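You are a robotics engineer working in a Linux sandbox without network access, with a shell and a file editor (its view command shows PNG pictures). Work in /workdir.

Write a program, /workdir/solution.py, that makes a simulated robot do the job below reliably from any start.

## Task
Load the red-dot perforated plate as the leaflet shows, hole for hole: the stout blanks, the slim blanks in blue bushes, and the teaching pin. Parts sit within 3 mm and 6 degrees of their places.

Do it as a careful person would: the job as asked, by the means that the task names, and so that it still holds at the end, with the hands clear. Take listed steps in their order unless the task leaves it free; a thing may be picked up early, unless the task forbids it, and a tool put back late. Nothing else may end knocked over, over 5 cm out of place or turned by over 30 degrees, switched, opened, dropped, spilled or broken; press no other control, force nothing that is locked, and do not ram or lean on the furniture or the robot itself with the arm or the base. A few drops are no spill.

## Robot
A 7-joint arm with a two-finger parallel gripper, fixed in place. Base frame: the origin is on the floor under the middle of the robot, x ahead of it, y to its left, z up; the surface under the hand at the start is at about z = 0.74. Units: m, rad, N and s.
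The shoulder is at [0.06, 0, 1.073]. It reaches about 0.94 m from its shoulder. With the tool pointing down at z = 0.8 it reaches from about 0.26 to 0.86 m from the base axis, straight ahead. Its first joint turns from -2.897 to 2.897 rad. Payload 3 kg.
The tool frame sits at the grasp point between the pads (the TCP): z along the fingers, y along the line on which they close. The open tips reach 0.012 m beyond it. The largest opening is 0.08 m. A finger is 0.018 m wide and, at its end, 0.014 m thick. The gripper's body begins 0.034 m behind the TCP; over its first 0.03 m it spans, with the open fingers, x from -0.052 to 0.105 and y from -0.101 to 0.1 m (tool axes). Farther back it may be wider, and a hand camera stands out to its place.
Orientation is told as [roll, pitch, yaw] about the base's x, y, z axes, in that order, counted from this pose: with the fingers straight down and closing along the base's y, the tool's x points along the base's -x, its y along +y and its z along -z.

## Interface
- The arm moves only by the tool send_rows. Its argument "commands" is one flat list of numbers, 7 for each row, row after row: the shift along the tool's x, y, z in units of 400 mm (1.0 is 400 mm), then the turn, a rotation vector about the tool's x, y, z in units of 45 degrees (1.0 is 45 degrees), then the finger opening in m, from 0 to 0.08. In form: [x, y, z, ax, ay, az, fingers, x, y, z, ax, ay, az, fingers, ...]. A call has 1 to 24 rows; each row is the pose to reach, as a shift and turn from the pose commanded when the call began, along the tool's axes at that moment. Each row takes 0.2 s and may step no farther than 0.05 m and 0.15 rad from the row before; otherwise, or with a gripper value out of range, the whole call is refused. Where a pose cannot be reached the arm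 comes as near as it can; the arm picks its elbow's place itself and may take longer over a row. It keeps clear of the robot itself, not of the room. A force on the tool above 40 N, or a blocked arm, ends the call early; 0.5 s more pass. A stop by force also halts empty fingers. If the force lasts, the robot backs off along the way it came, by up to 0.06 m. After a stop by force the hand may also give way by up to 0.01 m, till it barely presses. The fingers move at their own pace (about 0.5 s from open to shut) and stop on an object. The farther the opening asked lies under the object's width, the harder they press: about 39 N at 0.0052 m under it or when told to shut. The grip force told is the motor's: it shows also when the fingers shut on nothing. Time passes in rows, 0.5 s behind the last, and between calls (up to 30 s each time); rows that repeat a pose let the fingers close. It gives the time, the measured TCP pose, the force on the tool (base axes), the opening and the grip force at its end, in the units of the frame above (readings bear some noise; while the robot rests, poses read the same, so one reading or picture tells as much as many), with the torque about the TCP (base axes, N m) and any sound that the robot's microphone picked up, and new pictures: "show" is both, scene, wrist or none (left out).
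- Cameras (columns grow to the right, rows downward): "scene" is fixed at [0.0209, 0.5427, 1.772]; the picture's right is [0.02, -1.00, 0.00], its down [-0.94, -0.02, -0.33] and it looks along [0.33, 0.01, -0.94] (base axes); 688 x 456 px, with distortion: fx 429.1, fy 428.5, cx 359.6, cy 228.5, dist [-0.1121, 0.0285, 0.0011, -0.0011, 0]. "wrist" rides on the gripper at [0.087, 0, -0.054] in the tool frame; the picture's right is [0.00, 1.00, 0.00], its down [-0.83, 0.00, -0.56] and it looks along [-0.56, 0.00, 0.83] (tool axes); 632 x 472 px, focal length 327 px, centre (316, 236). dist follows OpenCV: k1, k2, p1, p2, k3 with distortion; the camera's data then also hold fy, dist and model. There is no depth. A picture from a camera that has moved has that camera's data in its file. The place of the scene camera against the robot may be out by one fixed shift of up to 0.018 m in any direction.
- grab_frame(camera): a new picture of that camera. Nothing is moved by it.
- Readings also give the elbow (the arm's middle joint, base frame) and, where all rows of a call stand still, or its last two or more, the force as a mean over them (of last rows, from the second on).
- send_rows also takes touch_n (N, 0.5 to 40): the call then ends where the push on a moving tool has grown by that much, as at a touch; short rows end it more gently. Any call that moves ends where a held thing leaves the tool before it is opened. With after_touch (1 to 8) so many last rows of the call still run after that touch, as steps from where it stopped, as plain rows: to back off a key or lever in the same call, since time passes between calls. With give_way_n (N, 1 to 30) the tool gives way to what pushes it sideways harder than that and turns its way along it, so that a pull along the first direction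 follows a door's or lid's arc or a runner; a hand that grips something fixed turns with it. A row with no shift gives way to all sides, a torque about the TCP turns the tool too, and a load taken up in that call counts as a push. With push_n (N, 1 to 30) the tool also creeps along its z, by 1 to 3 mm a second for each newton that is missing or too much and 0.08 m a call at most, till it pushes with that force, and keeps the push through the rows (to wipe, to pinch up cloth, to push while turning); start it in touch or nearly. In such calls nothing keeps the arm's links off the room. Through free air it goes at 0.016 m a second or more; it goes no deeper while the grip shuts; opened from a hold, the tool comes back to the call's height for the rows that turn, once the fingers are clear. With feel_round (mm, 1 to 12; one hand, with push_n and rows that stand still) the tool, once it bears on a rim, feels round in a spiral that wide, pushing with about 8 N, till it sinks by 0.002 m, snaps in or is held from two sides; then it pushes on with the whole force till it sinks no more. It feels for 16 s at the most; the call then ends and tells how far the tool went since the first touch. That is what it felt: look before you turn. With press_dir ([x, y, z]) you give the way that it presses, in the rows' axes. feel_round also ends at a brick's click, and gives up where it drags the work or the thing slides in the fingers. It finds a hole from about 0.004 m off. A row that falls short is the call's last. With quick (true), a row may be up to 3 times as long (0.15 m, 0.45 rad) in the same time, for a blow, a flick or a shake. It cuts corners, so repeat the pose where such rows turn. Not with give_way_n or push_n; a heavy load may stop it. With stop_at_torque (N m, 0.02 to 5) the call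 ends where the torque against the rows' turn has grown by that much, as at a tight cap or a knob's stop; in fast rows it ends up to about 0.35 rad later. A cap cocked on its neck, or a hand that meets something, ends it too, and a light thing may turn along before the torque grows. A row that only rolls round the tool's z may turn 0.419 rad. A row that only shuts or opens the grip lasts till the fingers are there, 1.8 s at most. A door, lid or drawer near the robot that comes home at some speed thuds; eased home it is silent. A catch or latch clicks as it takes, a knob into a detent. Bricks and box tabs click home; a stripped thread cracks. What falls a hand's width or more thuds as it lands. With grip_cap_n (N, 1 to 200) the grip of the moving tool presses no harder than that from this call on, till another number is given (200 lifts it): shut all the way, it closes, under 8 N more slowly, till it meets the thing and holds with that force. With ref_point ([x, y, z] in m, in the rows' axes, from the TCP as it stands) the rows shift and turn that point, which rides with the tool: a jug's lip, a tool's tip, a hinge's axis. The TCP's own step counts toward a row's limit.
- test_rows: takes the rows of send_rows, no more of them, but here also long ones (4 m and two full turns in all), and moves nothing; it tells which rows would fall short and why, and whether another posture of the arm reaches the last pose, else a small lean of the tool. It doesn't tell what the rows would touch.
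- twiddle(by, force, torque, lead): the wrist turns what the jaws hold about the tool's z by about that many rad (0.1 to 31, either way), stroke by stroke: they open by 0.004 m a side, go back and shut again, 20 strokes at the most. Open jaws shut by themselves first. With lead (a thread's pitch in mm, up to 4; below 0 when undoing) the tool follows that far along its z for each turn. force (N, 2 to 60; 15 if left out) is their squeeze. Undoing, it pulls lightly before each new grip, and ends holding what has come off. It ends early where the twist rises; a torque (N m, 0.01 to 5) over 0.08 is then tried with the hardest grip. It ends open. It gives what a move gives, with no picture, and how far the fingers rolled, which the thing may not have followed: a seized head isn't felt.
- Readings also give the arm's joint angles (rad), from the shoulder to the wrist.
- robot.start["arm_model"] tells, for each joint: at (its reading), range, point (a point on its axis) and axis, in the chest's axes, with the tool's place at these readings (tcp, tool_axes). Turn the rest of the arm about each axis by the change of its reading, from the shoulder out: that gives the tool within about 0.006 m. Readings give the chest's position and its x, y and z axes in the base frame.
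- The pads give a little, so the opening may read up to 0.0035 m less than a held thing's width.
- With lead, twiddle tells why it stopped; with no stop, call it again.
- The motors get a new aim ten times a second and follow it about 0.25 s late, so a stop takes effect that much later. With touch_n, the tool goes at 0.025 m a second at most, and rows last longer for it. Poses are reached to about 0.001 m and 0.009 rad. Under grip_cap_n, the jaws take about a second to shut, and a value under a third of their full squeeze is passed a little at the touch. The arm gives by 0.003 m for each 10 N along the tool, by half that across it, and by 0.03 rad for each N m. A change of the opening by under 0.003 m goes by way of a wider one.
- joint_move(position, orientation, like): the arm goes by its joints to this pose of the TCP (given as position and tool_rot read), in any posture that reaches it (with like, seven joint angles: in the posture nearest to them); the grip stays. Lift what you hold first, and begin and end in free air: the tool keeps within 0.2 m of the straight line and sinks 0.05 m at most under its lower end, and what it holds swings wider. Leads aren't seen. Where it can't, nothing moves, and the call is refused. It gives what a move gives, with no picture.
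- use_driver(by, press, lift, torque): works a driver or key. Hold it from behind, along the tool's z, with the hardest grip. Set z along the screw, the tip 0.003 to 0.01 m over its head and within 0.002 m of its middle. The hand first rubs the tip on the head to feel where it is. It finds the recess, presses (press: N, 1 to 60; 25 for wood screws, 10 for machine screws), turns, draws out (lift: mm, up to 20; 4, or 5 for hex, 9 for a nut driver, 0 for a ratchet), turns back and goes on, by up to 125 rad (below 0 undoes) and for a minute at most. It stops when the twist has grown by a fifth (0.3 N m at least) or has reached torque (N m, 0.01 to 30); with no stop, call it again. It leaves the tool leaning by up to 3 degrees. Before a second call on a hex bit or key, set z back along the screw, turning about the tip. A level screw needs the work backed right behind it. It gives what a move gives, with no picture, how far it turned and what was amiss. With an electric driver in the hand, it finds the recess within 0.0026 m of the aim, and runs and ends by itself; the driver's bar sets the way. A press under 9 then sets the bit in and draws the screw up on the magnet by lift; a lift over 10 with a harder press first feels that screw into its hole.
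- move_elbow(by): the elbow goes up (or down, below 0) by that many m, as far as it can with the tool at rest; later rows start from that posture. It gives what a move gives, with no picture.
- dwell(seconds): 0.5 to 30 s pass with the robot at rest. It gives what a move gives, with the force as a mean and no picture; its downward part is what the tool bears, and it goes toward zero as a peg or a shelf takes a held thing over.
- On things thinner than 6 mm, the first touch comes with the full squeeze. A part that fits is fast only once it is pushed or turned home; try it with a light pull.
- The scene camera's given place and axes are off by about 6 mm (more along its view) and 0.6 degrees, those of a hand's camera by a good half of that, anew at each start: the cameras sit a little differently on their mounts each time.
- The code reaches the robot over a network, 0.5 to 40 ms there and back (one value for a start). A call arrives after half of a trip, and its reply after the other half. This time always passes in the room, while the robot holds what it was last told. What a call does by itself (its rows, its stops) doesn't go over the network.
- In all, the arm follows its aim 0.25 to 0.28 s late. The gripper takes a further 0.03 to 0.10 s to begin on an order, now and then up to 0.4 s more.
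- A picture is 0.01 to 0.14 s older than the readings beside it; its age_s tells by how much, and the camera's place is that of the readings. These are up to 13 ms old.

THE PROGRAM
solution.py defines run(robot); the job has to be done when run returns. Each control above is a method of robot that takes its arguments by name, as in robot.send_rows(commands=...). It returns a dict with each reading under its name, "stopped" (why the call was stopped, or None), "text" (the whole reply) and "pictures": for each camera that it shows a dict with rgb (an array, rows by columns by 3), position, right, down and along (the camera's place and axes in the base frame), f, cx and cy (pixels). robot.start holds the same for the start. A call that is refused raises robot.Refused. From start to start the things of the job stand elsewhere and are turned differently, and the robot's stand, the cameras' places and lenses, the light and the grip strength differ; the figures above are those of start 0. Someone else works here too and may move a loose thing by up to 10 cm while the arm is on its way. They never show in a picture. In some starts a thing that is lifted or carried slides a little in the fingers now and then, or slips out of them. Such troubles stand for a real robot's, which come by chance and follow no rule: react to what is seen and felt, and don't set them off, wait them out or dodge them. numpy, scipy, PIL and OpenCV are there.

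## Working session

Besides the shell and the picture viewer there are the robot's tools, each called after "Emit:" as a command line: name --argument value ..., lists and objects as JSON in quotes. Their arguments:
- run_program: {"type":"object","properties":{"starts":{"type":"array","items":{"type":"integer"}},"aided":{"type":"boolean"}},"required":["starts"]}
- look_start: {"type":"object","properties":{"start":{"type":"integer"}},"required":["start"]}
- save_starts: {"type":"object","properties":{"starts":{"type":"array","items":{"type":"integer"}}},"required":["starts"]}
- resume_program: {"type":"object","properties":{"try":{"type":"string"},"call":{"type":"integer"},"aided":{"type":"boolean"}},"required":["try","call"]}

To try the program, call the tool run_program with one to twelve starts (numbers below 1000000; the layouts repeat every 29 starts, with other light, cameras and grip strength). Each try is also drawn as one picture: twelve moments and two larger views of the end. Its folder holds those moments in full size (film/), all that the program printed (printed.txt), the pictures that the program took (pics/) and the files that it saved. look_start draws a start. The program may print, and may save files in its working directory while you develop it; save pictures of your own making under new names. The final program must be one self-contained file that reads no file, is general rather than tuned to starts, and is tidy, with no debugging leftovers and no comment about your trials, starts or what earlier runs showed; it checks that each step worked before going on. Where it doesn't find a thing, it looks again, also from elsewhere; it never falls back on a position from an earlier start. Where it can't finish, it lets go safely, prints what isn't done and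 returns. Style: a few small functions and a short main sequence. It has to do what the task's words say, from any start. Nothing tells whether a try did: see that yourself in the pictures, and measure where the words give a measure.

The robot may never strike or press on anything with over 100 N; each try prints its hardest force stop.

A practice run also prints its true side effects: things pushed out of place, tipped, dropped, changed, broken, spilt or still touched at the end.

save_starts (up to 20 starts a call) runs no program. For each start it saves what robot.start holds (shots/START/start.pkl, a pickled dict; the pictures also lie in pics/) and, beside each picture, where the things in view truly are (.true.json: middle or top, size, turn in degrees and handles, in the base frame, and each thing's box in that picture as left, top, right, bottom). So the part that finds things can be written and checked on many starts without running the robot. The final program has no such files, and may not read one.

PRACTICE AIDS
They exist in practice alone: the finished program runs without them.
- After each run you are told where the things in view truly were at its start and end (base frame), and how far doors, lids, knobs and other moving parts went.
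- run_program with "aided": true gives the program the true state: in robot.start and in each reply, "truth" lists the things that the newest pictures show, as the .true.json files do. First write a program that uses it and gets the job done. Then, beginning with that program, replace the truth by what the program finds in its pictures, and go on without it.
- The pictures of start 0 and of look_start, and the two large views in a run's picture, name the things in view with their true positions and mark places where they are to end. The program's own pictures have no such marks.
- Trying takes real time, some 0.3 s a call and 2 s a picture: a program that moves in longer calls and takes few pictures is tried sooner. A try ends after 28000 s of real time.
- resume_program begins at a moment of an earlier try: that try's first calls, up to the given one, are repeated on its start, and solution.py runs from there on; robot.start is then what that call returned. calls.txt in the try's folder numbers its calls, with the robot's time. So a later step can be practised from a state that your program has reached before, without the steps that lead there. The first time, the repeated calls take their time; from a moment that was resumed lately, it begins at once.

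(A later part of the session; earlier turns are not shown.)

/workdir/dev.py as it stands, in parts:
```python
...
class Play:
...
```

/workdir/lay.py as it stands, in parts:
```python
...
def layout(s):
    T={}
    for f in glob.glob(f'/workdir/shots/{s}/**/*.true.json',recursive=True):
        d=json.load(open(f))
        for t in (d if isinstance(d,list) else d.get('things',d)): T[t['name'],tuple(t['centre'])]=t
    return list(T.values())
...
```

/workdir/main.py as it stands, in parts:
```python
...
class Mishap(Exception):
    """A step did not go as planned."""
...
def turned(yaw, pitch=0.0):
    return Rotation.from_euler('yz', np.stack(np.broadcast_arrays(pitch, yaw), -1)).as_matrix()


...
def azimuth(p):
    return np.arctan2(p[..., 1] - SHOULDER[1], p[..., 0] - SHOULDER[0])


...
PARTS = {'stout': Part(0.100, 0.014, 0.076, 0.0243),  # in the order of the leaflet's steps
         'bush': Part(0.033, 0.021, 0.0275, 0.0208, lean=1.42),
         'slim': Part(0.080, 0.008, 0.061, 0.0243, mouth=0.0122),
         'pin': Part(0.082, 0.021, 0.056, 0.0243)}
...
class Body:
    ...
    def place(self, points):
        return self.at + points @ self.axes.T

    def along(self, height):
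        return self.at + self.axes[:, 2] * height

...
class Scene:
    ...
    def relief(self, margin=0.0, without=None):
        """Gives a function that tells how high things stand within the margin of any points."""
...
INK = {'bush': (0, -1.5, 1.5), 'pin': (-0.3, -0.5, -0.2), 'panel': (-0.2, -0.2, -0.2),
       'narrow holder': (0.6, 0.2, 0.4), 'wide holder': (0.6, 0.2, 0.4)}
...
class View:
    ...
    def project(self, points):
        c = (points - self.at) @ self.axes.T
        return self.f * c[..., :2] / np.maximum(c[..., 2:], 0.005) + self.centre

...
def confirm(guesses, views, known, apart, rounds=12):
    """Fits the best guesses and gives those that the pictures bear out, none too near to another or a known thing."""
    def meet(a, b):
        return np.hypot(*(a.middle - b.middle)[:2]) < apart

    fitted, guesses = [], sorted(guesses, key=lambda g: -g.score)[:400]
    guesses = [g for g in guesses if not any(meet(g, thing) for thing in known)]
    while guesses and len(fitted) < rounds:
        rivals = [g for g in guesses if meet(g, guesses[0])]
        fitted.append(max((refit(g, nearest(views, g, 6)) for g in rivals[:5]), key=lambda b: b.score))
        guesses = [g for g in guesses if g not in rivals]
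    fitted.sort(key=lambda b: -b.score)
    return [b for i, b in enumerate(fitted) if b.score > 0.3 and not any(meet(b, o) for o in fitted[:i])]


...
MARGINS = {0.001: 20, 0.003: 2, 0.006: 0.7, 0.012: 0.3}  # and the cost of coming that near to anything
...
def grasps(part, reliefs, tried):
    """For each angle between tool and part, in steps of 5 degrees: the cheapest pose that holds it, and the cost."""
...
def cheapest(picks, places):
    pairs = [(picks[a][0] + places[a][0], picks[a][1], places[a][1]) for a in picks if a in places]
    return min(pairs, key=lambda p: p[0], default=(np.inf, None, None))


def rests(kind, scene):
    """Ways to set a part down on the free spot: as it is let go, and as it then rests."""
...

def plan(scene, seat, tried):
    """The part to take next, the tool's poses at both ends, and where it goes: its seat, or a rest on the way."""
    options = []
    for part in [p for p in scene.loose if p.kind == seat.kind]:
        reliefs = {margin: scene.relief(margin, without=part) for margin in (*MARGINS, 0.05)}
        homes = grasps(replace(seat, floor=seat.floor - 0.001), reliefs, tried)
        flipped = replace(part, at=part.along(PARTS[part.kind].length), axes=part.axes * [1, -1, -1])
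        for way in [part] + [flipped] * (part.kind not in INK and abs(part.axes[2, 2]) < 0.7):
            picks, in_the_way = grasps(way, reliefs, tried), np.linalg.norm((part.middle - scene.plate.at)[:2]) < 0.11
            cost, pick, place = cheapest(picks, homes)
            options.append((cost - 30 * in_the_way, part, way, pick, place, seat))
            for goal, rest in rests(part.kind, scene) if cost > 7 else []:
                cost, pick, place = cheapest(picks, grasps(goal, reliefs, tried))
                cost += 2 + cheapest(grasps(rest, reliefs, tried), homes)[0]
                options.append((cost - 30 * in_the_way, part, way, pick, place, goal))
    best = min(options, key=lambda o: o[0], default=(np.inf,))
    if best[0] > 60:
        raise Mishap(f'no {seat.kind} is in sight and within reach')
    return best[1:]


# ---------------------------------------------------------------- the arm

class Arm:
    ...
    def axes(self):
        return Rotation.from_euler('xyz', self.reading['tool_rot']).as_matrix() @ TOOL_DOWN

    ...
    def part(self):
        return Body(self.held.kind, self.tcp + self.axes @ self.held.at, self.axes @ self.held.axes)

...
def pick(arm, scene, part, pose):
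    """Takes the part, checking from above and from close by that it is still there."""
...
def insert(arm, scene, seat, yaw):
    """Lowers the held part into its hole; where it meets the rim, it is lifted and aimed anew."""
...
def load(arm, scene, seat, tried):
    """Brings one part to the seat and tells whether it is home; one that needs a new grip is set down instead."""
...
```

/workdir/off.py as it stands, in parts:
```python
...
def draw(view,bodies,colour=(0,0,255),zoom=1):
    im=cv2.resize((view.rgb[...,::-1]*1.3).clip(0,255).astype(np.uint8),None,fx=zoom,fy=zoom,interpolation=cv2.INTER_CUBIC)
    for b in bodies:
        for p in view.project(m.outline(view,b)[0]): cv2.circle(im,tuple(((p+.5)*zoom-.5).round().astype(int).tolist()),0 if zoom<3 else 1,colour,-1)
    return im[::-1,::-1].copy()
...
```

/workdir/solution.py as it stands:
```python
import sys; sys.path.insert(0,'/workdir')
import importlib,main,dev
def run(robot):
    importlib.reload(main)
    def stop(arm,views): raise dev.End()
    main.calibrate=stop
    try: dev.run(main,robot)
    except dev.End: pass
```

```bash
cd /workdir; sed -i 's/if b.score > 0.3 and not any(meet(b, o)/if b.score > 0.5 and not any(meet(b, o)/' main.py
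cat > stub.py <<'E'
import sys; sys.path.insert(0,'/workdir')
import importlib,main,dev
def run(robot):
    importlib.reload(main); importlib.reload(dev); dev.run(main,robot)
E
cp stub.py solution.py
time python off.py runs/010_start11 runs/010_start2 2>&1 | cut -c1-220
```

```text
runs/010_start11
[0 4.0s] calibrate plate(0.5086 0.4881 0.7792 ax 0.00 -0.00 1.00 s0.00) -45.0 mount [-0.0007  0.001   0.001  -0.0003  0.0082 -0.0024]
[0 2.3s] find_panel panel(0.7357 0.5131 0.7605 ax -0.58 -0.64 0.50 s0.89)
[0 21.1s] find_things seats 12 empty 12 spot [0.2201 0.474  0.7399]
    wide holder(0.7006 0.2557 0.7399 ax -0.00 0.00 1.00 s0.89)
    narrow holder(0.3892 0.7223 0.7405 ax 0.00 -0.00 1.00 s0.88)
    stout(0.4236 0.6660 0.7463 ax -0.00 -0.00 1.00 s0.81)
    stout(0.3778 0.7410 0.7463 ax 0.00 0.00 1.00 s0.81)
    stout(0.4008 0.7036 0.7462 ax -0.00 -0.00 1.00 s0.81)
    bush(0.7370 0.4146 0.7401 ax -0.00 -0.00 1.00 s0.88)
    bush(0.8380 0.3614 0.7399 ax -0.00 0.00 1.00 s0.88)
    bush(0.8034 0.2803 0.7399 ax -0.00 0.00 1.00 s0.86)
    bush(0.5126 0.2408 0.7398 ax -0.00 0.00 1.00 s0.85)
    slim(0.7355 0.2538 0.7455 ax 0.00 -0.00 1.00 s0.75)
    slim(0.7094 0.2894 0.7455 ax -0.00 0.00 1.00 s0.75)
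    slim(0.6834 0.3250 0.7454 ax -0.00 0.00 1.00 s0.74)
    slim(0.7613 0.2182 0.7454 ax -0.00 -0.00 1.00 s0.69)
    pin(0.4652 0.8034 0.7403 ax 0.00 0.00 1.00 s0.86)
st [-0.2  0. ]; st [-0.2 -0.4]; st [-0.4 -0.1]; pi [-0.8  0.4]; bu [0.  0.4]; sl [-0.6 -0. ]; bu [-0.6  0.3]; sl [-0.6  0.4]; bu [-1.   0.6]; sl [-0.5  0.8]; bu [-0.4  0.8]; sl [-0.7  0.2]; wi [-0.4  0.7]; na [-0.8  0.3]
[('st', 36), ('st', 38), ('st', 40), ('bu', 14), ('bu', 16), ('bu', 18), ('bu', 20), ('sl', 14), ('sl', 16), ('sl', 18), ('sl', 20), ('pi', 5)]
runs/010_start2
[0 4.0s] calibrate plate(0.5445 0.4525 0.7793 ax 0.00 -0.00 1.00 s0.00) -45.0 mount [-0.0008 -0.0029  0.0009 -0.0031 -0.0063  0.0049]
[0 2.6s] find_panel panel(0.7335 0.4708 0.7608 ax -0.56 -0.66 0.50 s0.86)
[0 21.8s] find_things seats 12 empty 12 spot [0.5402 0.1371 0.74  ]
    wide holder(0.7219 0.2564 0.7406 ax -0.00 0.00 1.00 s0.88)
    narrow holder(0.3227 0.6015 0.7404 ax 0.00 -0.00 1.00 s0.87)
    stout(0.3439 0.5960 0.7460 ax -0.00 -0.00 1.00 s0.81)
    stout(0.3862 0.5842 0.7457 ax 0.00 -0.00 1.00 s0.79)
    stout(0.3014 0.6079 0.7462 ax -0.00 -0.00 1.00 s0.74)
    bush(0.6315 0.3571 0.7496 ax 0.38 -0.92 0.05 s0.84)
    bush(0.5472 0.2884 0.7401 ax -0.00 0.00 1.00 s0.82)
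    bush(0.7551 0.3384 0.7399 ax -0.00 -0.00 1.00 s0.78)
    bush(0.7090 0.1350 0.7401 ax -0.00 -0.00 1.00 s0.76)
    slim(0.6951 0.3226 0.7456 ax -0.00 0.00 1.00 s0.71)
    slim(0.7260 0.2912 0.7460 ax -0.00 -0.00 1.00 s0.66)
    slim(0.7877 0.2286 0.7463 ax -0.00 -0.00 1.00 s0.63)
    slim(0.7567 0.2600 0.7463 ax -0.00 0.00 1.00 s0.63)
    pin(0.4599 0.6457 0.7401 ax -0.00 -0.00 1.00 s0.88)
st [-0.6 -0.2]; st [-0.1 -0. ]; st [0.2 0.2]; pi [-0.1 -0.3]; bu [0.2 0.4]; sl [0.1 0.6]; bu [-0.2  0.8]; sl [0.  0.2]; bu [0.1 0.4]; sl [-0.4  0. ]; bu [-0. -0.]; sl [-0.3  0.6]; na [-0.3 -0.5]; wi [-0.1  0.4]
[('st', 36), ('st', 38), ('st', 40), ('bu', 14), ('bu', 16), ('bu', 18), ('bu', 20), ('sl', 14), ('sl', 16), ('sl', 18), ('sl', 20), ('pi', 5)]
real	1m2.226s
user	0m57.798s
sys	0m1.197s
```

Emit:
run_program --starts '[4]' --aided true

```text
start 4: the program crashed; ended at 39 s after 30 calls; force stops 0; side effects: none; picture: runs/011_start4/film.png
truly, at the start (base frame, m): stout carbide blank middle [0.622, 0.242, 0.796], turned 120.0 degrees; stout carbide blank middle [0.644, 0.204, 0.796], turned 120.0 degrees; stout carbide blank middle [0.665, 0.165, 0.796], turned 120.0 degrees; teaching pin middle [0.791, 0.118, 0.781], turned 115.0 degrees; reducing bush middle [0.654, -0.261, 0.756], turned -149.0 degrees; slim carbide blank middle [0.571, -0.261, 0.786], turned 79.0 degrees; reducing bush middle [0.768, -0.211, 0.756], turned 145.0 degrees; slim carbide blank middle [0.562, -0.304, 0.786], turned 79.0 degrees; reducing bush middle [0.725, -0.252, 0.756], turned -92.0 degrees; slim carbide blank middle [0.554, -0.347, 0.786], turned 79.0 degrees; reducing bush middle [0.736, -0.305, 0.756], turned -37.0 degrees; slim carbide blank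 middle [0.545, -0.391, 0.786], turned 79.0 degrees; wide blank holder middle [0.532, -0.321, 0.755], turned -101.0 degrees
truly, at the end (base frame, m): stout carbide blank middle [0.622, 0.242, 0.796], turned 120.0 degrees; stout carbide blank middle [0.644, 0.204, 0.796], turned 120.0 degrees; stout carbide blank middle [0.665, 0.165, 0.796], turned 120.0 degrees; teaching pin middle [0.791, 0.118, 0.781], turned 115.0 degrees; reducing bush middle [0.654, -0.261, 0.756], turned -149.0 degrees; slim carbide blank middle [0.571, -0.261, 0.786], turned 79.0 degrees; reducing bush middle [0.768, -0.211, 0.756], turned 145.0 degrees; slim carbide blank middle [0.562, -0.304, 0.786], turned 79.0 degrees; reducing bush middle [0.725, -0.252, 0.756], turned -92.0 degrees; slim carbide blank middle [0.554, -0.347, 0.786], turned 79.0 degrees; reducing bush middle [0.736, -0.305, 0.756], turned -37.0 degrees; slim carbide blank middle [0.545, -0.391, 0.786], turned 79.0 degrees; narrow blank holder middle [0.633, 0.223, 0.755], turned -60.0 degrees; box of nitrile gloves middle [0.955, 0.375, 0.773], turned -86.0 degrees
Traceback (most recent call last):
  File "solution.py", line 4, in run
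    importlib.reload(main); importlib.reload(dev); dev.run(main,robot)
                                                   ~~~~~~~^^^^^^^^^^^^
  File "/workdir/dev.py", line 60, in run
    try: m.run(Rec(robot,log))
         ~~~~~^^^^^^^^^^^^^^^^
  File "/workdir/main.py", line 842, in run
    if not load(arm, scene, seat, tried):
           ~~~~^^^^^^^^^^^^^^^^^^^^^^^^^
  File "/workdir/main.py", line 809, in load
    part, way, pick_pose, place_pose, goal = plan(scene, seat, tried)
                                             ~~~~^^^^^^^^^^^^^^^^^^^^
  File "/workdir/dev.py", line 38, in g
    r=f(*a,**k); s=show(r,pre,*a)
  File "/workdir/main.py", line 572, in plan
    for way in [part] + [flipped] * (part.kind not in INK and abs(part.axes[2, 2]) < 0.7):
                        ~~~~~~~~~~^~~~~~~~~~~~~~~~~~~~~~~~~~~~~~~~~~~~~~~~~~~~~~~~~~~~~~~
TypeError: can't multiply sequence by non-int of type 'numpy.bool'
```

```bash
cd /workdir; cat lay.py; python - <<'E'
import lay
L=lay.layout(2)
for t in (L if isinstance(L,list) else L.values()): print(t)
E
python - <<'E'
import pickle,main as m,numpy as np
np.set_printoptions(precision=4,suppress=True)
for s in (2,11):
    sc,V,T=pickle.load(open(f'/workdir/tmp/010_start{s}.pkl','rb'))
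    print(sc.plate.at, (sc.leaflet.at-sc.plate.at)@sc.plate.axes, np.degrees(m.Rotation.from_matrix(sc.plate.axes.T@sc.leaflet.axes).as_euler('xyz')))
    for t in T:
        if 'leaf' in t['name'] or 'plate' in t['name']: print(t)
E
```

```text
import json,glob,numpy as np
from base import *
def layout(s):
    T={}
    for f in glob.glob(f'/workdir/shots/{s}/**/*.true.json',recursive=True):
        d=json.load(open(f))
        for t in (d if isinstance(d,list) else d.get('things',d)): T[t['name'],tuple(t['centre'])]=t
    return list(T.values())
if __name__=='__main__':
    np.set_printoptions(precision=3,suppress=True,linewidth=200)
    im=np.full((600,1200,3),255,np.uint8); col={'stout':(0,0,0),'slim':(120,120,120),'reducing':(255,0,0),'teaching':(0,0,255)}
    for s in range(29):
        T=layout(s); P=[t for t in T if 'plate' in t['name']]
        if not P: print(s,'no plate',len(T)); continue
        c=np.array(P[0]['centre']); R=rot_z(np.radians(P[0]['yaw']))
        print(s,len(T),end='; ')
        for t in T:
            k=t['name'].split()[0]; q=(np.array(t['centre'])-c)@R
            if k in col: cv2.circle(im,(int(600+q[0]*1000),int(250-q[1]*1000)),4,col[k],-1)
        q=(SHOULDER-c)@R; cv2.circle(im,(int(600+q[0]*1000),590),4,(0,160,0),-1)
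    cv2.rectangle(im,(480,155),(720,345),(0,0,0),1)
    for u in range(0,1200,100): cv2.line(im,(u,0),(u,8),(0,0,0))
    cv2.imwrite('tmp/a.png',im)
{'name': 'stout carbide blank', 'centre': [0.302, 0.608, 0.796], 'size': [0.014, 0.014, 0.1], 'yaw': 164.0, 'tilt': 0, 'foot_top_z': [0.746, 0.846], 'box': [216, 285, 231, 300]}
{'name': 'stout carbide blank', 'centre': [0.344, 0.596, 0.796], 'size': [0.014, 0.014, 0.1], 'yaw': 164.0, 'tilt': 0, 'foot_top_z': [0.746, 0.846], 'box': [230, 268, 243, 283]}
{'name': 'stout carbide blank', 'centre': [0.386, 0.584, 0.796], 'size': [0.014, 0.014, 0.1], 'yaw': 164.0, 'tilt': 0, 'foot_top_z': [0.746, 0.846], 'box': [241, 252, 254, 267]}
{'name': 'teaching pin', 'centre': [0.46, 0.646, 0.781], 'size': [0.021, 0.021, 0.082], 'yaw': 48.0, 'tilt': 0, 'foot_top_z': [0.74, 0.822], 'box': [229, 218, 242, 235]}
{'name': 'reducing bush', 'centre': [0.547, 0.288, 0.756], 'size': [0.021, 0.021, 0.033], 'yaw': 86.0, 'tilt': 0, 'foot_top_z': [0.74, 0.773], 'box': [390, 230, 400, 242]}
{'name': 'slim carbide blank', 'centre': [0.695, 0.322, 0.786], 'size': [0.008, 0.008, 0.08], 'yaw': 135.0, 'tilt': 0, 'foot_top_z': [0.746, 0.826], 'box': [395, 164, 400, 177]}
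{'name': 'reducing bush', 'centre': [0.638, 0.341, 0.75], 'size': [0.021, 0.021, 0.033], 'yaw': 23.0, 'tilt': 90, 'foot_top_z': [0.736, 0.763], 'box': [376, 192, 390, 202]}
{'name': 'slim carbide blank', 'centre': [0.726, 0.291, 0.786], 'size': [0.008, 0.008, 0.08], 'yaw': 135.0, 'tilt': 0, 'foot_top_z': [0.746, 0.826], 'box': [411, 156, 416, 169]}
{'name': 'reducing bush', 'centre': [0.755, 0.338, 0.756], 'size': [0.021, 0.021, 0.033], 'yaw': 178.0, 'tilt': 0, 'foot_top_z': [0.74, 0.773], 'box': [392, 148, 401, 160]}
{'name': 'slim carbide blank', 'centre': [0.757, 0.26, 0.786], 'size': [0.008, 0.008, 0.08], 'yaw': 135.0, 'tilt': 0, 'foot_top_z': [0.746, 0.826], 'box': [427, 148, 433, 162]}
{'name': 'reducing bush', 'centre': [0.709, 0.135, 0.756], 'size': [0.021, 0.021, 0.033], 'yaw': -87.0, 'tilt': 0, 'foot_top_z': [0.74, 0.773], 'box': [469, 186, 479, 198]}
{'name': 'slim carbide blank', 'centre': [0.788, 0.228, 0.786], 'size': [0.008, 0.008, 0.08], 'yaw': 135.0, 'tilt': 0, 'foot_top_z': [0.746, 0.826], 'box': [442, 140, 449, 154]}
{'name': 'red-dot perforated plate', 'centre': [0.544, 0.453, 0.767], 'size': [0.19, 0.15, 0.03], 'yaw': -45.0, 'tilt': 0, 'foot_top_z': [0.752, 0.782], 'box': [328, 173, 377, 229]}
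{'name': 'narrow blank holder', 'centre': [0.323, 0.602, 0.755], 'size': [0.18, 0.07, 0.03], 'yaw': -16.0, 'tilt': 0, 'foot_top_z': [0.74, 0.77], 'box': [197, 249, 261, 333]}
[0.5445 0.4525 0.7793] [ 0.1207  0.1466 -0.0185] [60.0225 -0.0499  4.9057]
{'name': 'red-dot perforated plate', 'centre': [0.544, 0.453, 0.767], 'size': [0.19, 0.15, 0.03], 'yaw': -45.0, 'tilt': 0, 'foot_top_z': [0.752, 0.782]}
{'name': 'leaflet', 'centre': [0.74, 0.58, 0.873], 'size': [0.42, 0.193, 0.265], 'yaw': -40.0, 'tilt': 0, 'foot_top_z': [0.74, 1.005]}
[0.5086 0.4881 0.7792] [ 0.1428  0.1783 -0.0188] [59.8014 -0.1154  2.9591]
{'name': 'red-dot perforated plate', 'centre': [0.509, 0.488, 0.767], 'size': [0.19, 0.15, 0.03], 'yaw': -45.0, 'tilt': 0, 'foot_top_z': [0.752, 0.782]}
{'name': 'leaflet', 'centre': [0.746, 0.622, 0.873], 'size': [0.42, 0.193, 0.265], 'yaw': -42.0, 'tilt': 0, 'foot_top_z': [0.74, 1.005]}
```

```bash
cd /workdir; sed -i 's/for way in \[part\] + \[flipped\] \* (part.kind not in INK and abs(part.axes\[2, 2\]) < 0.7):/for way in [part, flipped] if part.kind not in INK and abs(part.axes[2, 2]) < 0.7 else [part]:/' main.py
cat > pl.py <<'E'
"""planner test on true layouts"""
import sys,time,numpy as np,main as m,lay,cv2
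from dataclasses import replace
np.set_printoptions(precision=3,suppress=True,linewidth=200)
K={'stout':'stout','slim':'slim','reducing':'bush','teaching':'pin','wide':'wide holder','narrow':'narrow holder'}
def scene_of(s):
    T=lay.layout(s)
    P=[t for t in T if 'plate' in t['name']]
    if not P: return None
    P=P[0]; plate=m.Body('plate',np.r_[P['centre'][:2],0.7793],m.turned(np.radians(P['yaw'])))
    L=[t for t in T if 'leaflet' in t['name']]
    if L:
        R=m.turned(np.radians(L[0]['yaw'])); at=np.r_[L[0]['centre'][:2],0.7605]+R@[0.0655,-0.088,0]
    else: R=plate.axes; at=plate.place(np.array([0.13,0.15,-0.0188]))
    sc=m.Scene(plate,m.Body('leaflet',at,R@m.Rotation.from_euler('x',1.05).as_matrix()))
    for t in T:
        k=K.get(t['name'].split()[0]); c=np.array(t['centre'])
        if not k: continue
        if 'holder' in k: sc.holders.append(m.Body(k,np.r_[c[:2],0.74],m.turned(np.radians(t['yaw'])))); continue
        L=m.PARTS[k].length
        ax=m.turned(np.radians(t['yaw']-90),np.radians(t['tilt'])) if t['tilt']>5 else np.eye(3)
        sc.loose.append(m.Body(k,c-ax[:,2]*L/2,ax,0.768 if k in('stout','slim') else 0.738))
    H=plate.place(m.HOLES)
    for k,hs in (('stout',(36,38,40)),('bush',(14,16,18,20)),('slim',(14,16,18,20)),('pin',(5,))):
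        for h in hs: sc.empty.append(m.Body(k,H[h]-m.PARTS[k].sink*m.UP,np.eye(3),0.7793+m.PARTS[k].mouth))
    steps=np.arange(-0.5,0.5,0.002)
    grid=plate.place(np.stack(np.meshgrid(steps,steps[125:-150],[-m.RIM]),-1)[:,:,0])
    radius=np.linalg.norm((grid-m.SHOULDER)[...,:2],axis=-1)
    free=np.uint8(sc.relief(0.01)(grid)<sc.bench+0.001); free[[0,-1]]=0; free[:,[0,-1]]=0
    room=cv2.distanceTransform(free,cv2.DIST_L2,5)
    merit=0.002*room.clip(0,65)-0.2*abs(radius-0.5)-0.1*np.linalg.norm(grid-plate.at,axis=-1)
    sc.spot=grid.reshape(-1,3)[merit.argmax()]
    return sc
if __name__=='__main__':
    ch=m.cheapest; 
    for s in map(int,sys.argv[1:]):
        sc=scene_of(s)
        if sc is None: print(s,'no plate'); continue
        print('start',s,len(sc.loose),len(sc.holders),'spot',sc.spot)
        for seat in sc.empty:
            t=time.time()
            try: part,way,pick,place,goal=m.plan(sc,seat,[])
            except m.Mishap as e: print('  ',e); sc.seated.append(seat); continue
            rel={g:sc.relief(g,without=part) for g in (*m.MARGINS,0.05)}
            c=lambda b,p:[round(float(v[0]),1) for v in m.grasps(b,rel,[]).values() if np.allclose(v[1],p)]
            print('  %s r%.2f ax%.1f pick y%4.0f p%3.0f c%s place y%4.0f p%3.0f c%s %s %.1fs'%(seat.kind,np.linalg.norm((part.at-m.SHOULDER)[:2]),part.axes[2,2],np.degrees(pick[3]-m.azimuth(pick)),np.degrees(pick[4]),c(way,pick),np.degrees(place[3]-m.azimuth(place)),np.degrees(place[4]),c(replace(goal,floor=goal.floor-0.001*(goal is seat)),place),'' if goal is seat else 'REST %s'%goal.axes[:,2],time.time()-t))
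            sc.loose.remove(part); sc.seated.append(seat)
E
python pl.py 4 2 11 21
```

```text
4 no plate
start 2 12 1 spot [0.599 0.183 0.74 ]
  stout r0.65 ax1.0 pick y  49 p  0 c[0.0] place y  32 p  0 c[0.0]  9.8s
  stout r0.66 ax1.0 pick y  54 p  0 c[0.0] place y  43 p  0 c[0.0]  7.4s
  stout r0.67 ax1.0 pick y  32 p  0 c[0.0] place y  49 p  0 c[0.0]  4.9s
  bush r0.57 ax1.0 pick y  32 p  0 c[0.0] place y -14 p  0 c[0.0]  17.0s
  bush r0.66 ax1.0 pick y  32 p  0 c[0.0] place y -32 p  0 c[0.6]  18.3s
  bush r0.77 ax1.0 pick y  49 p 10 c[4.8] place y  31 p 10 c[0.1] REST [0. 0. 1.] 15.1s
  bush r0.67 ax0.0 pick y  83 p 15 c[1.8] place y 132 p -1 c[0.1] REST [ 0.832 -0.481 -0.276] 6.0s
  slim r0.71 ax1.0 pick y  54 p  0 c[0.0] place y   9 p  0 c[0.0]  11.7s
  slim r0.73 ax1.0 pick y  60 p  0 c[0.0] place y   9 p  0 c[0.0]  10.4s
  slim r0.74 ax1.0 pick y  60 p  0 c[0.0] place y  14 p  0 c[0.0]  7.2s
  slim r0.76 ax1.0 pick y  32 p  0 c[0.0] place y  37 p  0 c[0.0]  5.1s
  pin r0.76 ax1.0 pick y  32 p  0 c[0.0] place y  32 p  0 c[0.0]  5.3s
11 no plate
start 21 12 1 spot [0.246 0.556 0.74 ]
  stout r0.74 ax1.0 pick y  32 p  0 c[0.0] place y  32 p  0 c[0.0]  8.2s
  stout r0.72 ax1.0 pick y  32 p  0 c[0.0] place y  37 p  0 c[0.0]  6.2s
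  stout r0.70 ax1.0 pick y  32 p  0 c[0.0] place y  43 p  0 c[0.0]  5.0s
  bush r0.69 ax1.0 pick y  32 p  0 c[0.0] place y -14 p  0 c[0.0]  18.7s
  bush r0.61 ax1.0 pick y  32 p  0 c[0.0] place y -32 p  0 c[0.6]  14.5s
  bush r0.68 ax1.0 pick y  89 p  0 c[0.0] place y  32 p  0 c[0.5]  12.2s
  bush r0.61 ax-1.0 pick y  32 p-30 c[1.2] place y 139 p 44 c[1.7] REST [ 0.832  0.481 -0.276] 8.7s
  slim r0.74 ax1.0 pick y  54 p  0 c[0.0] place y   3 p  0 c[0.0]  11.4s
  slim r0.75 ax1.0 pick y  54 p  0 c[0.0] place y   3 p  0 c[0.0]  8.7s
  slim r0.77 ax1.0 pick y  60 p  0 c[0.0] place y  26 p  0 c[0.0]  6.3s
  slim r0.78 ax1.0 pick y  14 p -5 c[0.1] place y  32 p -5 c[0.1]  4.6s
  pin r0.53 ax1.0 pick y  32 p  0 c[0.0] place y  32 p  0 c[0.0]  5.5s
```

```bash
cd /workdir; python - <<'E'
s=open('main.py').read()
a=s.index("def plan(scene"); b=s.index("# ---------------------------------------------------------------- the arm")
s=s[:a]+'''def ways(scene, part, seat, tried):
    """Ways to bring the part toward the seat: cost, the part as it is taken, the tool's two poses, and the goal."""
    reliefs = {margin: scene.relief(margin, without=part) for margin in (*MARGINS, 0.05)}
    homes = grasps(replace(seat, floor=seat.floor - 0.001), reliefs, tried)
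    flipped = replace(part, at=part.along(PARTS[part.kind].length), axes=part.axes * [1, -1, -1])
    for way in [part, flipped] if part.kind not in INK and abs(part.axes[2, 2]) < 0.7 else [part]:
        picks = grasps(way, reliefs, tried)
        direct, pick, place = cheapest(picks, homes)
        yield direct, way, pick, place, seat
        for goal, rest in rests(part.kind, scene) if direct > 7 else []:
            cost, pick, place = cheapest(picks, grasps(goal, reliefs, tried))
            yield cost + 2 + cheapest(grasps(rest, reliefs, tried), homes)[0], way, pick, place, goal


def plan(scene, seat, tried):
    """The part to take next, nearest to the plate first, and the best way for it."""
    best = 60, None
    for part in sorted(scene.loose, key=lambda p: np.linalg.norm(p.middle - scene.plate.at)):
        if part.kind == seat.kind and best[0] > 2:
            cost, *way = min(ways(scene, part, seat, tried), key=lambda w: w[0])
            cost -= 30 * (np.linalg.norm((part.middle - scene.plate.at)[:2]) < 0.11)
            best = min(best, (cost, part, *way), key=lambda b: b[0])
    if best[1] is None:
        raise Mishap(f'no {seat.kind} is in sight and within reach')
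    return best[1:]


'''+s[b:]
open('main.py','w').write(s)
E
python pl.py 2 | tail -13
```

```text
start 2 12 1 spot [0.599 0.183 0.74 ]
  stout r0.67 ax1.0 pick y  54 p  0 c[0.0] place y  32 p  0 c[0.0]  4.6s
  stout r0.66 ax1.0 pick y  54 p  0 c[0.0] place y  43 p  0 c[0.0]  4.7s
  stout r0.65 ax1.0 pick y  32 p  0 c[0.0] place y  49 p  0 c[0.0]  5.1s
  bush r0.57 ax1.0 pick y  32 p  0 c[0.0] place y -14 p  0 c[0.0]  11.6s
  bush r0.66 ax1.0 pick y  32 p  0 c[0.0] place y -32 p  0 c[0.6]  18.6s
  bush r0.77 ax1.0 pick y  49 p 10 c[4.8] place y  31 p 10 c[0.1] REST [0. 0. 1.] 16.7s
  bush r0.67 ax0.0 pick y  83 p 15 c[1.8] place y 132 p -1 c[0.1] REST [ 0.832 -0.481 -0.276] 6.2s
  slim r0.71 ax1.0 pick y  54 p  0 c[0.0] place y   9 p  0 c[0.0]  5.0s
  slim r0.73 ax1.0 pick y  60 p  0 c[0.0] place y   9 p  0 c[0.0]  4.7s
  slim r0.74 ax1.0 pick y  60 p  0 c[0.0] place y  14 p  0 c[0.0]  4.0s
  slim r0.76 ax1.0 pick y  32 p  0 c[0.0] place y  37 p  0 c[0.0]  4.5s
  pin r0.76 ax1.0 pick y  32 p  0 c[0.0] place y  32 p  0 c[0.0]  4.6s
```

Emit:
run_program --starts '[4]' --aided true

```text
start 4: the program ran to its end; ended at 571 s after 371 calls; force stops 0; side effects: none; picture: runs/012_start4/film.png
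truly, at the start (base frame, m): stout carbide blank middle [0.622, 0.242, 0.796], turned 120.0 degrees; stout carbide blank middle [0.644, 0.204, 0.796], turned 120.0 degrees; stout carbide blank middle [0.665, 0.165, 0.796], turned 120.0 degrees; teaching pin middle [0.791, 0.118, 0.781], turned 115.0 degrees; reducing bush middle [0.654, -0.261, 0.756], turned -149.0 degrees; slim carbide blank middle [0.571, -0.261, 0.786], turned 79.0 degrees; reducing bush middle [0.768, -0.211, 0.756], turned 145.0 degrees; slim carbide blank middle [0.562, -0.304, 0.786], turned 79.0 degrees; reducing bush middle [0.725, -0.252, 0.756], turned -92.0 degrees; slim carbide blank middle [0.554, -0.347, 0.786], turned 79.0 degrees; reducing bush middle [0.736, -0.305, 0.756], turned -37.0 degrees; slim carbide blank middle [0.545, -0.391, 0.786], turned 79.0 degrees; wide blank holder middle [0.532, -0.321, 0.755], turned -101.0 degrees
truly, at the end (base frame, m): stout carbide blank middle [0.714, -0.111, 0.805], turned 116.0 degrees; stout carbide blank middle [0.714, -0.065, 0.805], turned 83.0 degrees; stout carbide blank middle [0.714, -0.019, 0.805], turned 74.0 degrees; teaching pin middle [0.597, -0.111, 0.796], turned 99.0 degrees; reducing bush middle [0.643, -0.042, 0.775], turned 34.0 degrees; slim carbide blank middle [0.643, 0.004, 0.795], turned 72.0 degrees; reducing bush middle [0.643, 0.004, 0.775], turned 144.0 degrees; slim carbide blank middle [0.643, -0.042, 0.795], turned 134.0 degrees; reducing bush middle [0.643, -0.089, 0.775], turned -70.0 degrees; slim carbide blank middle [0.643, -0.089, 0.795], turned 83.0 degrees; reducing bush middle [0.643, -0.134, 0.775], turned 4.0 degrees; slim carbide blank middle [0.643, -0.134, 0.795], turned 105.0 degrees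; narrow blank holder middle [0.633, 0.223, 0.755], turned -60.0 degrees; box of nitrile gloves middle [0.955, 0.375, 0.773], turned -86.0 degrees
The plate is loaded.
```

```bash
cd /workdir; cut -c1-200 runs/012_start4/trace.txt
```

```text
[30 3.9s] calibrate plate(0.6552 -0.0654 0.7789 ax 0.00 -0.00 1.00 s0.00) -90.0 mount [-0.0018  0.0019  0.009   0.0023  0.0019 -0.0058]
[30 2.3s] find_panel panel(0.8225 -0.1958 0.7607 ax -0.86 0.10 0.50 s0.87)
[30 20.8s] find_things seats 12 empty 12 spot [0.4652 0.1586 0.7396]
    wide holder(0.5317 -0.3206 0.7404 ax -0.00 0.00 1.00 s0.92)
    narrow holder(0.6326 0.2224 0.7400 ax -0.00 -0.00 1.00 s0.89)
    stout(0.6215 0.2416 0.7457 ax 0.00 0.00 1.00 s0.75)
    stout(0.6434 0.2034 0.7457 ax -0.00 0.00 1.00 s0.75)
    stout(0.6654 0.1653 0.7453 ax -0.00 0.00 1.00 s0.71)
    bush(0.7676 -0.2109 0.7402 ax -0.00 0.00 1.00 s0.88)
    bush(0.7255 -0.2524 0.7401 ax -0.00 0.00 1.00 s0.86)
    bush(0.7363 -0.3050 0.7401 ax -0.00 0.00 1.00 s0.85)
    bush(0.6540 -0.2610 0.7399 ax -0.00 0.00 1.00 s0.84)
    slim(0.5711 -0.2614 0.7459 ax -0.00 -0.00 1.00 s0.73)
    slim(0.5538 -0.3475 0.7461 ax -0.00 0.00 1.00 s0.72)
    slim(0.5625 -0.3044 0.7462 ax -0.00 0.00 1.00 s0.69)
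    slim(0.5454 -0.3904 0.7459 ax 0.00 0.00 1.00 s0.68)
    pin(0.7913 0.1178 0.7401 ax -0.00 0.00 1.00 s0.90)
[30 3.0s] plan stout(0.6654 0.1653 0.7453 ax -0.00 0.00 1.00 s0.71) pick [0.6654 0.1653 0.8263 1.3165 0.0001] place [ 0.7137 -0.0194  0.8356  0.5203  0.    ] seat
[39 0.3s] pick held [-0.55  0.   80.96] 0.2 open 0.014 grip 21.9
[41 0.0s] see_held [-0.27 -0.14 80.4 ] 0.2 None
[43 0.0s] see_held [ 1.25 -0.01 85.93] 0.1 None
[43 0.0s] see_seat [-0.14  0.39  0.  ]
[45 0.3s] insert foot-seat [-1.51 -0.34  0.69] force [-0.4, -0.1, -2.6]
[48 0.0s] is_home stout True s0.64 [-0.4  0.3  1.1]
[48 2.7s] plan stout(0.6434 0.2034 0.7457 ax -0.00 0.00 1.00 s0.75) pick [0.6434 0.2035 0.8267 1.2855 0.    ] place [ 0.7137 -0.0654  0.8356  0.6502  0.    ] seat
[60 0.3s] pick held [ 0.    0.   81.35] -0.0 open 0.0137 grip 21.5
[62 0.0s] see_held [ 0.15 -0.14 80.56] 0.0 None
[64 0.0s] see_held [ 2.06 -0.09 82.15] -0.2 None
[64 0.0s] see_seat [-0.49  0.12  0.  ]
   stop@68 stopped in row 5: the force on the tool changed by as much as was asked; the commanded pos [0.0, -0.5, 0.1]
[71 0.0s] see_held [ 1.11 -0.06 81.6 ] -0.1 None
[71 0.0s] see_seat [-0.26  0.05  0.  ]
[77 0.4s] insert foot-seat [-0.26  0.37  0.81] force [-0.1, -0.8, -0.8]
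[80 0.0s] is_home stout True s0.63 [-0.3  0.2  1.3]
[80 2.6s] plan stout(0.6215 0.2416 0.7457 ax 0.00 0.00 1.00 s0.75) pick [0.6215 0.2416 0.8267 0.7564 0.0002] place [ 0.7137 -0.1114  0.8356  0.6812  0.    ] seat
[95 0.3s] pick held [-0.11  0.   80.86] -0.0 open 0.0136 grip 21.8
[97 0.0s] see_held [ 0.49 -0.07 79.71] 0.0 None
[99 0.0s] see_held [ 1.02 -0.08 81.31] -0.0 None
[99 0.0s] see_seat [-0.61  0.13  0.  ]
[105 0.3s] insert foot-seat [-0.85 -1.06  0.4 ] force [0.0, 0.8, 0.1]
[108 0.0s] is_home stout True s0.61 [-0.  -0.4  1.4]
[108 2.3s] plan bush(0.7676 -0.2109 0.7402 ax -0.00 0.00 1.00 s0.88) pick [ 0.7676 -0.2109  0.7727 -0.0397 -0.0001] place [ 0.6435  0.0036  0.7934 -0.1439  0.    ] seat
[122 0.3s] pick held [-0.09 -0.   32.13] 0.0 open 0.0197 grip 22.6
[124 0.0s] see_held [ 0.12 -0.03 32.76] 0.0 None
[126 0.0s] see_held [ 0.27 -0.05 32.46] -0.0 None
[126 0.0s] see_seat [-0.19  0.17  0.  ]
[132 0.3s] insert foot-seat [0.05 0.8  2.45] force [-1.0, -0.9, 1.3]
[135 0.0s] is_home bush True s0.81 [-0.1  0.5  1.2]
[135 3.0s] plan bush(0.6540 -0.2610 0.7399 ax -0.00 0.00 1.00 s0.84) pick [ 0.654  -0.261   0.7724  2.536   0.    ] place [ 0.6435 -0.0424  0.7934 -0.5226  0.    ] seat
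[153 0.3s] pick held [-0.44 -0.   31.51] -0.1 open 0.0192 grip 22.2
[156 0.0s] see_held [ 0.84  0.03 31.05] -0.1 None
[158 0.0s] see_held [ 1.14 -0.04 30.93] -0.1 None
[158 0.0s] see_seat [0.1 0.1 0. ]
   stop@160 stopped in row 4: the force on the tool changed by as much as was asked; the commanded pos [-0.4, 0.4, 0.2]
[163 0.0s] see_held [ 1.24  0.02 30.76] -0.1 None
[163 0.0s] see_seat [-0.03  0.21  0.  ]
[167 0.4s] insert foot-seat [-0.83  0.76  3.84] force [-2.9, 0.6, -0.1]
[170 0.0s] is_home bush True s0.79 [0.1 0.3 1.3]
[170 2.5s] plan bush(0.7255 -0.2524 0.7401 ax -0.00 0.00 1.00 s0.86) pick [ 0.7251 -0.2526  0.7726  0.2875 -0.0873] place [ 0.6431 -0.0887  0.7941  0.5996 -0.0873] seat
[182 0.3s] pick held [ 2.27  0.   32.53] -5.1 open 0.0189 grip 22.3
[184 0.0s] see_held [ 2.65  0.06 32.37] -5.1 None
[186 0.0s] see_held [ 2.66 -0.08 32.15] -5.0 None
[186 0.0s] see_seat [0.19 0.25 0.  ]
[191 0.3s] insert foot-seat [-0.52  0.23  3.85] force [-1.6, -3.1, 1.4]
[194 0.0s] is_home bush True s0.81 [0.1 0.3 1.4]
[194 2.4s] plan bush(0.7363 -0.3050 0.7401 ax -0.00 0.00 1.00 s0.85) pick [ 0.7354 -0.3051  0.7725  0.1263 -0.1746] place [ 0.6429 -0.1351  0.7948  0.8236 -0.1745] seat
[212 0.3s] pick held [ 5.09  0.   33.12] -9.9 open 0.0203 grip 21.7
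[214 0.0s] see_held [ 5.95  0.03 31.87] -9.9 None
[216 0.0s] see_held [ 5.82  0.   31.98] -9.9 None
[216 0.0s] see_seat [-0.17  0.46  0.  ]
[222 0.3s] insert foot-seat [-0.21 -0.03  3.01] force [-3.4, -1.9, 1.8]
[225 0.0s] is_home bush True s0.81 [-0.3  0.3  1.2]
[225 2.5s] plan slim(0.5711 -0.2614 0.7459 ax -0.00 -0.00 1.00 s0.73) pick [ 0.5711 -0.2614  0.8119  0.4772 -0.0001] place [0.6435 0.0036 0.8206 0.3561 0.    ] seat
[236 0.2s] pick held [ 0.17  0.   65.94] -0.1 open 0.0077 grip 21.5
[238 0.0s] see_held [-0.13  0.1  66.13] -0.1 None
[240 0.0s] see_held [ 0.05  0.07 66.11] -0.1 None
[240 0.0s] see_seat [-0.04  0.4   0.  ]
[245 0.3s] insert foot-seat [-0.6   0.56  0.4 ] force [-0.1, -0.4, 0.3]
[248 0.0s] is_home slim True s0.59 [-0.2  0.3  0.6]
[248 2.8s] plan slim(0.5625 -0.3044 0.7462 ax -0.00 0.00 1.00 s0.69) pick [ 0.5625 -0.3044  0.8122 -0.7946 -0.0001] place [ 0.6435 -0.0424  0.8206  0.1774  0.    ] seat
[258 0.3s] pick held [-0.04 -0.   65.75] 0.3 open 0.0076 grip 22.0
[260 0.0s] see_held [-0.11 -0.08 66.03] 0.3 None
[262 0.0s] see_held [-0.   -0.08 66.02] 0.3 None
[262 0.0s] see_seat [-0.21  0.21  0.  ]
[268 0.3s] insert foot-seat [-1.11  0.46  1.  ] force [0.7, -0.3, -0.9]
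[271 0.0s] is_home slim True s0.57 [-0.6  0.3  0.5]
[271 3.0s] plan slim(0.5538 -0.3475 0.7461 ax -0.00 0.00 1.00 s0.72) pick [ 0.5538 -0.3475  0.8121  0.4368  0.    ] place [ 0.6435 -0.0884  0.8206  0.4996  0.    ] seat
[282 0.3s] pick held [-0.19 -0.   65.61] -0.1 open 0.0076 grip 22.0
[284 0.0s] see_held [-0.15  0.07 65.98] -0.1 None
[286 0.0s] see_held [ 0.19  0.04 65.85] -0.1 None
[286 0.0s] see_seat [-0.16  0.23  0.  ]
[288 0.3s] insert foot-seat [-0.64 -0.73  0.56] force [-0.9, -0.2, -1.2]
[291 0.0s] is_home slim True s0.62 [-0.4 -0.2  0.6]
[291 2.9s] plan slim(0.5454 -0.3904 0.7459 ax 0.00 0.00 1.00 s0.68) pick [ 0.5454 -0.3904  0.8119 -0.2273  0.0001] place [ 0.6435 -0.1344  0.8206  0.2236  0.    ] seat
[303 0.3s] pick held [ 0.15 -0.   65.93] -0.0 open 0.0075 grip 22.1
[305 0.0s] see_held [ 0.18 -0.16 66.53] -0.0 None
[307 0.0s] see_held [ 0.4  -0.02 66.04] 0.0 None
[307 0.0s] see_seat [-0.24  0.29  0.  ]
[311 0.3s] insert foot-seat [-0.42  0.13  0.47] force [-0.1, 0.5, 2.3]
[314 0.0s] is_home slim True s0.55 [-0.2  0.1  0.8]
[314 2.4s] plan pin(0.7913 0.1178 0.7401 ax -0.00 0.00 1.00 s0.90) pick [0.7913 0.1179 0.8011 0.6098 0.    ] place [ 0.5967 -0.1114  0.8156  0.3453  0.    ] seat
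[325 0.3s] pick held [ 0.34  0.   61.68] -0.2 open 0.0206 grip 21.8
[327 0.0s] see_held [ 0.63  0.05 61.68] -0.2 None
[329 0.0s] see_held [ 0.47  0.1  61.64] -0.3 None
[329 0.0s] see_seat [0.2  0.57 0.  ]
[335 0.3s] insert foot-seat [0.42 0.66 1.27] force [-4.5, 0.2, 0.7]
[338 0.0s] is_home pin True s0.69 [-0.5  0.3  1.2]
[371 3.4s] calibrate plate(0.6552 -0.0654 0.7797 ax 0.00 -0.00 1.00 s0.00) -90.01 mount [-0.0019  0.0025  0.0086  0.0008  0.0018 -0.0057]
[371 2.4s] find_panel panel(0.8227 -0.1958 0.7609 ax -0.86 0.10 0.50 s0.89)
[371 0.1s] is_home stout True s0.78 [ 0.2  0.5 -0.1]
[371 0.1s] is_home stout True s0.71 [0.3 0.4 0.4]
[371 0.0s] is_home stout True s0.76 [0.4 0.1 0.2]
[371 0.1s] is_home bush True s0.69 [-0.   0.2  0.4]
[371 0.1s] is_home bush True s0.72 [-0.   0.2  0.7]
[371 0.1s] is_home bush True s0.73 [-0.3 -0.6  0.9]
[371 0.1s] is_home bush True s0.65 [-0.  -0.3  0.8]
[371 0.0s] is_home slim True s0.71 [-0.2  0.2 -0.2]
[371 0.0s] is_home slim True s0.52 [-0.3  0.3 -0.1]
[371 0.0s] is_home slim True s0.55 [-0.4 -0.2 -0.2]
[371 0.0s] is_home slim True s0.62 [0.1 0.1 0. ]
[371 0.1s] is_home pin True s0.92 [0.4 0.3 0.6]
[371 8.6s] find_things seats 12 empty 0 spot [0.4692 0.1566 0.7404]
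    wide holder(0.5319 -0.3206 0.7408 ax 0.00 0.00 1.00 s0.96)
    narrow holder(0.6325 0.2222 0.7406 ax -0.00 -0.00 1.00 s0.95)
```

View /workdir/runs/012_start4/film.png

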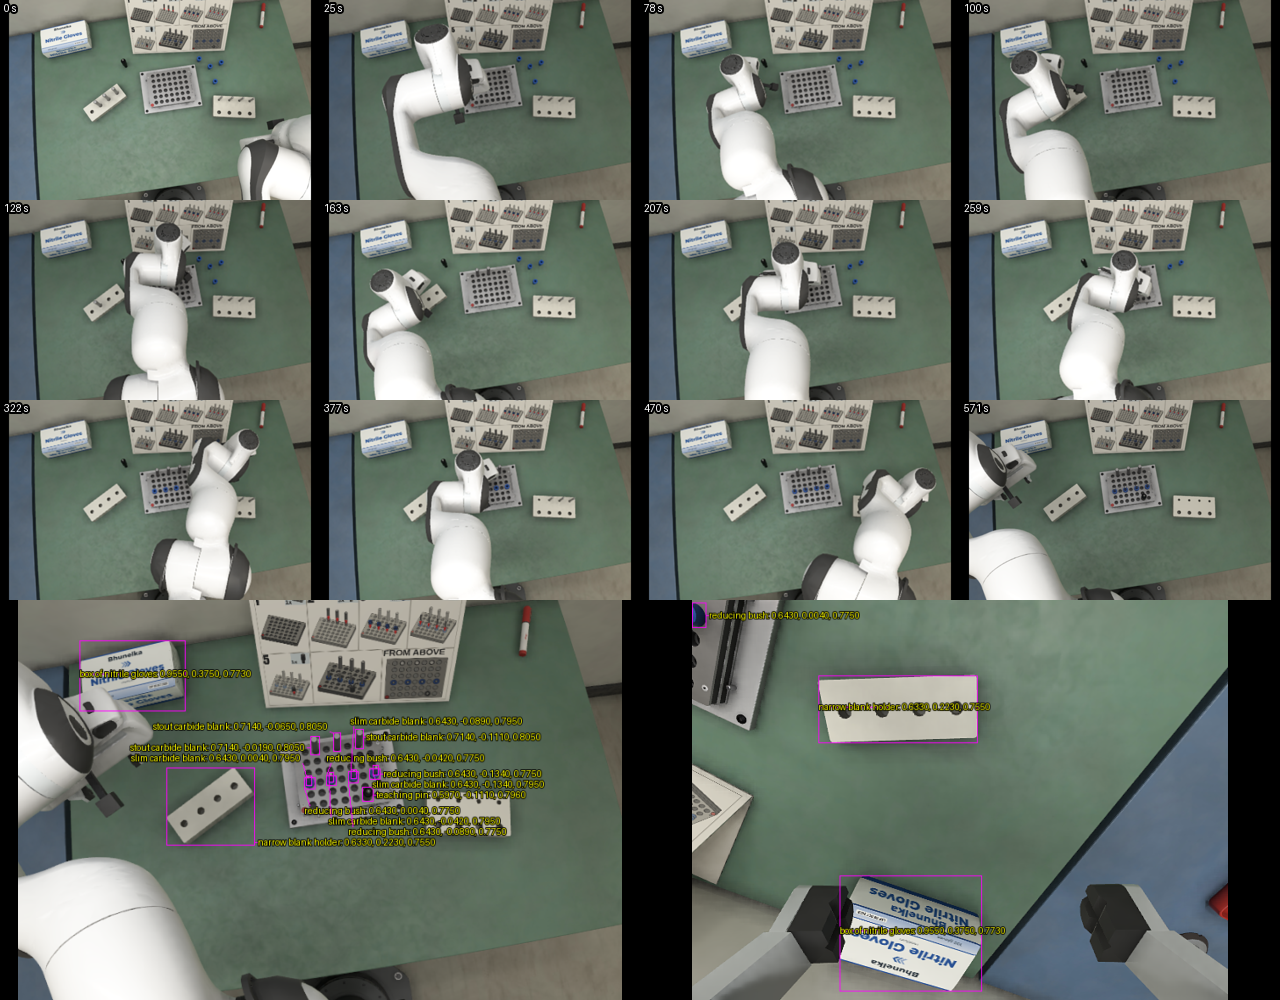

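```bash
cd /workdir; cat > held.py <<'E'
"""collects the in-hand views of a run (by replay), with truth"""
import sys,pickle,copy,numpy as np,cv2,main as m,dev,off
def collect(path):
    p=dev.Play(path+'/log.pkl'); out=[]; sh=m.see_held
    def see(arm,view,*a):
        pre=arm.part; r=sh(arm,view,*a)
        T=[t for t in p.log[p.i][2].get('truth') or [] if off.K.get(t['name'].split()[0])==pre.kind]
        t=min(T,key=lambda t:np.linalg.norm(t['centre']-pre.middle),default=None)
        out.append(dict(i=p.i,view=view,pre=pre,post=arm.part,tcp=arm.tcp,axes=arm.axes,truth=t,opening=arm.reading['opening'])); return r
    m.see_held=see
    try: m.run(p)
    except dev.End: pass
    m.see_held=sh
    return out
if __name__=='__main__':
    for path in sys.argv[1:]:
        pickle.dump(collect(path),open('tmp/held_'+path.rstrip('/').split('/')[-1]+'.pkl','wb'))
E
python held.py runs/012_start4
python - <<'E'
import pickle,numpy as np,cv2,main as m,off
np.set_printoptions(precision=1,suppress=True)
D=pickle.load(open('tmp/held_012_start4.pkl','rb'))
ims=[]
for d in D:
    print(d['i'],d['pre'].kind,'est-true (tool)',(d['post'].middle-d['truth']['centre'])@d['axes']*1000,d['truth']['tilt'])
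    if d['i'] in (41,43,64,156,158,240):
        im=off.draw(d['view'],[d['post']],zoom=3)
        c=(np.array([632,472])-d['view'].project(d['post'].middle))*3
        x,y=int(c[0]),int(c[1])
        im=cv2.copyMakeBorder(im,400,400,400,400,0)[y+400-420:y+400+330,x+400-125:x+400+125]
        ims.append(im)
cv2.imwrite('tmp/a.png',np.hstack(ims))
E
```

```text
   stop@68 stopped in row 5: the force on the tool changed by as much as was asked; the commanded pos [0.0, -0.5, 0.1]
   stop@160 stopped in row 4: the force on the tool changed by as much as was asked; the commanded pos [-0.4, 0.4, 0.2]
The plate is loaded.
41 stout est-true (tool) [ 1.   0.2 -1.7] 0
43 stout est-true (tool) [1.8 0.2 4.8] 0
62 stout est-true (tool) [ 0.5  0.1 -1.6] 0
64 stout est-true (tool) [ 3.4  0.1 -0.1] 0
71 stout est-true (tool) [ 1.8 -0.2 -0.6] 0
97 stout est-true (tool) [ 1.2 -0.5 -1.8] 0
99 stout est-true (tool) [ 1.7  0.6 -0.1] 1
124 bush est-true (tool) [ 0.9 -0.5 -0.3] 0
126 bush est-true (tool) [ 0.8 -0.1 -0. ] 0
156 bush est-true (tool) [ 1.4  0.2 -0.6] 0
158 bush est-true (tool) [ 0.7 -0.1 -0.2] 0
163 bush est-true (tool) [ 1.1 -0.5 -0.2] 0
184 bush est-true (tool) [ 0.4  0.2 -0.6] 0
186 bush est-true (tool) [ 1.  -0.3 -0.2] 1
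214 bush est-true (tool) [ 0.9  0.3 -0.1] 0
216 bush est-true (tool) [ 1.3  0.2 -0.6] 0
238 slim est-true (tool) [ 0.2 -0.1  0.5] 0
240 slim est-true (tool) [ 0.4 -0.3  0.2] 0
260 slim est-true (tool) [ 0.4 -0.1 -0.1] 0
262 slim est-true (tool) [ 0.2 -0.4 -0.4] 0
284 slim est-true (tool) [ 0.3  0.  -0.1] 0
286 slim est-true (tool) [ 0.5 -0.2  0. ] 0
305 slim est-true (tool) [0.4 0.1 0.5] 0
307 slim est-true (tool) [ 0.5  0.2 -0.1] 0
327 pin est-true (tool) [ 0.5 -0.5 -1. ] 1
329 pin est-true (tool) [ 1.  -0.1 -0.8] 0
```

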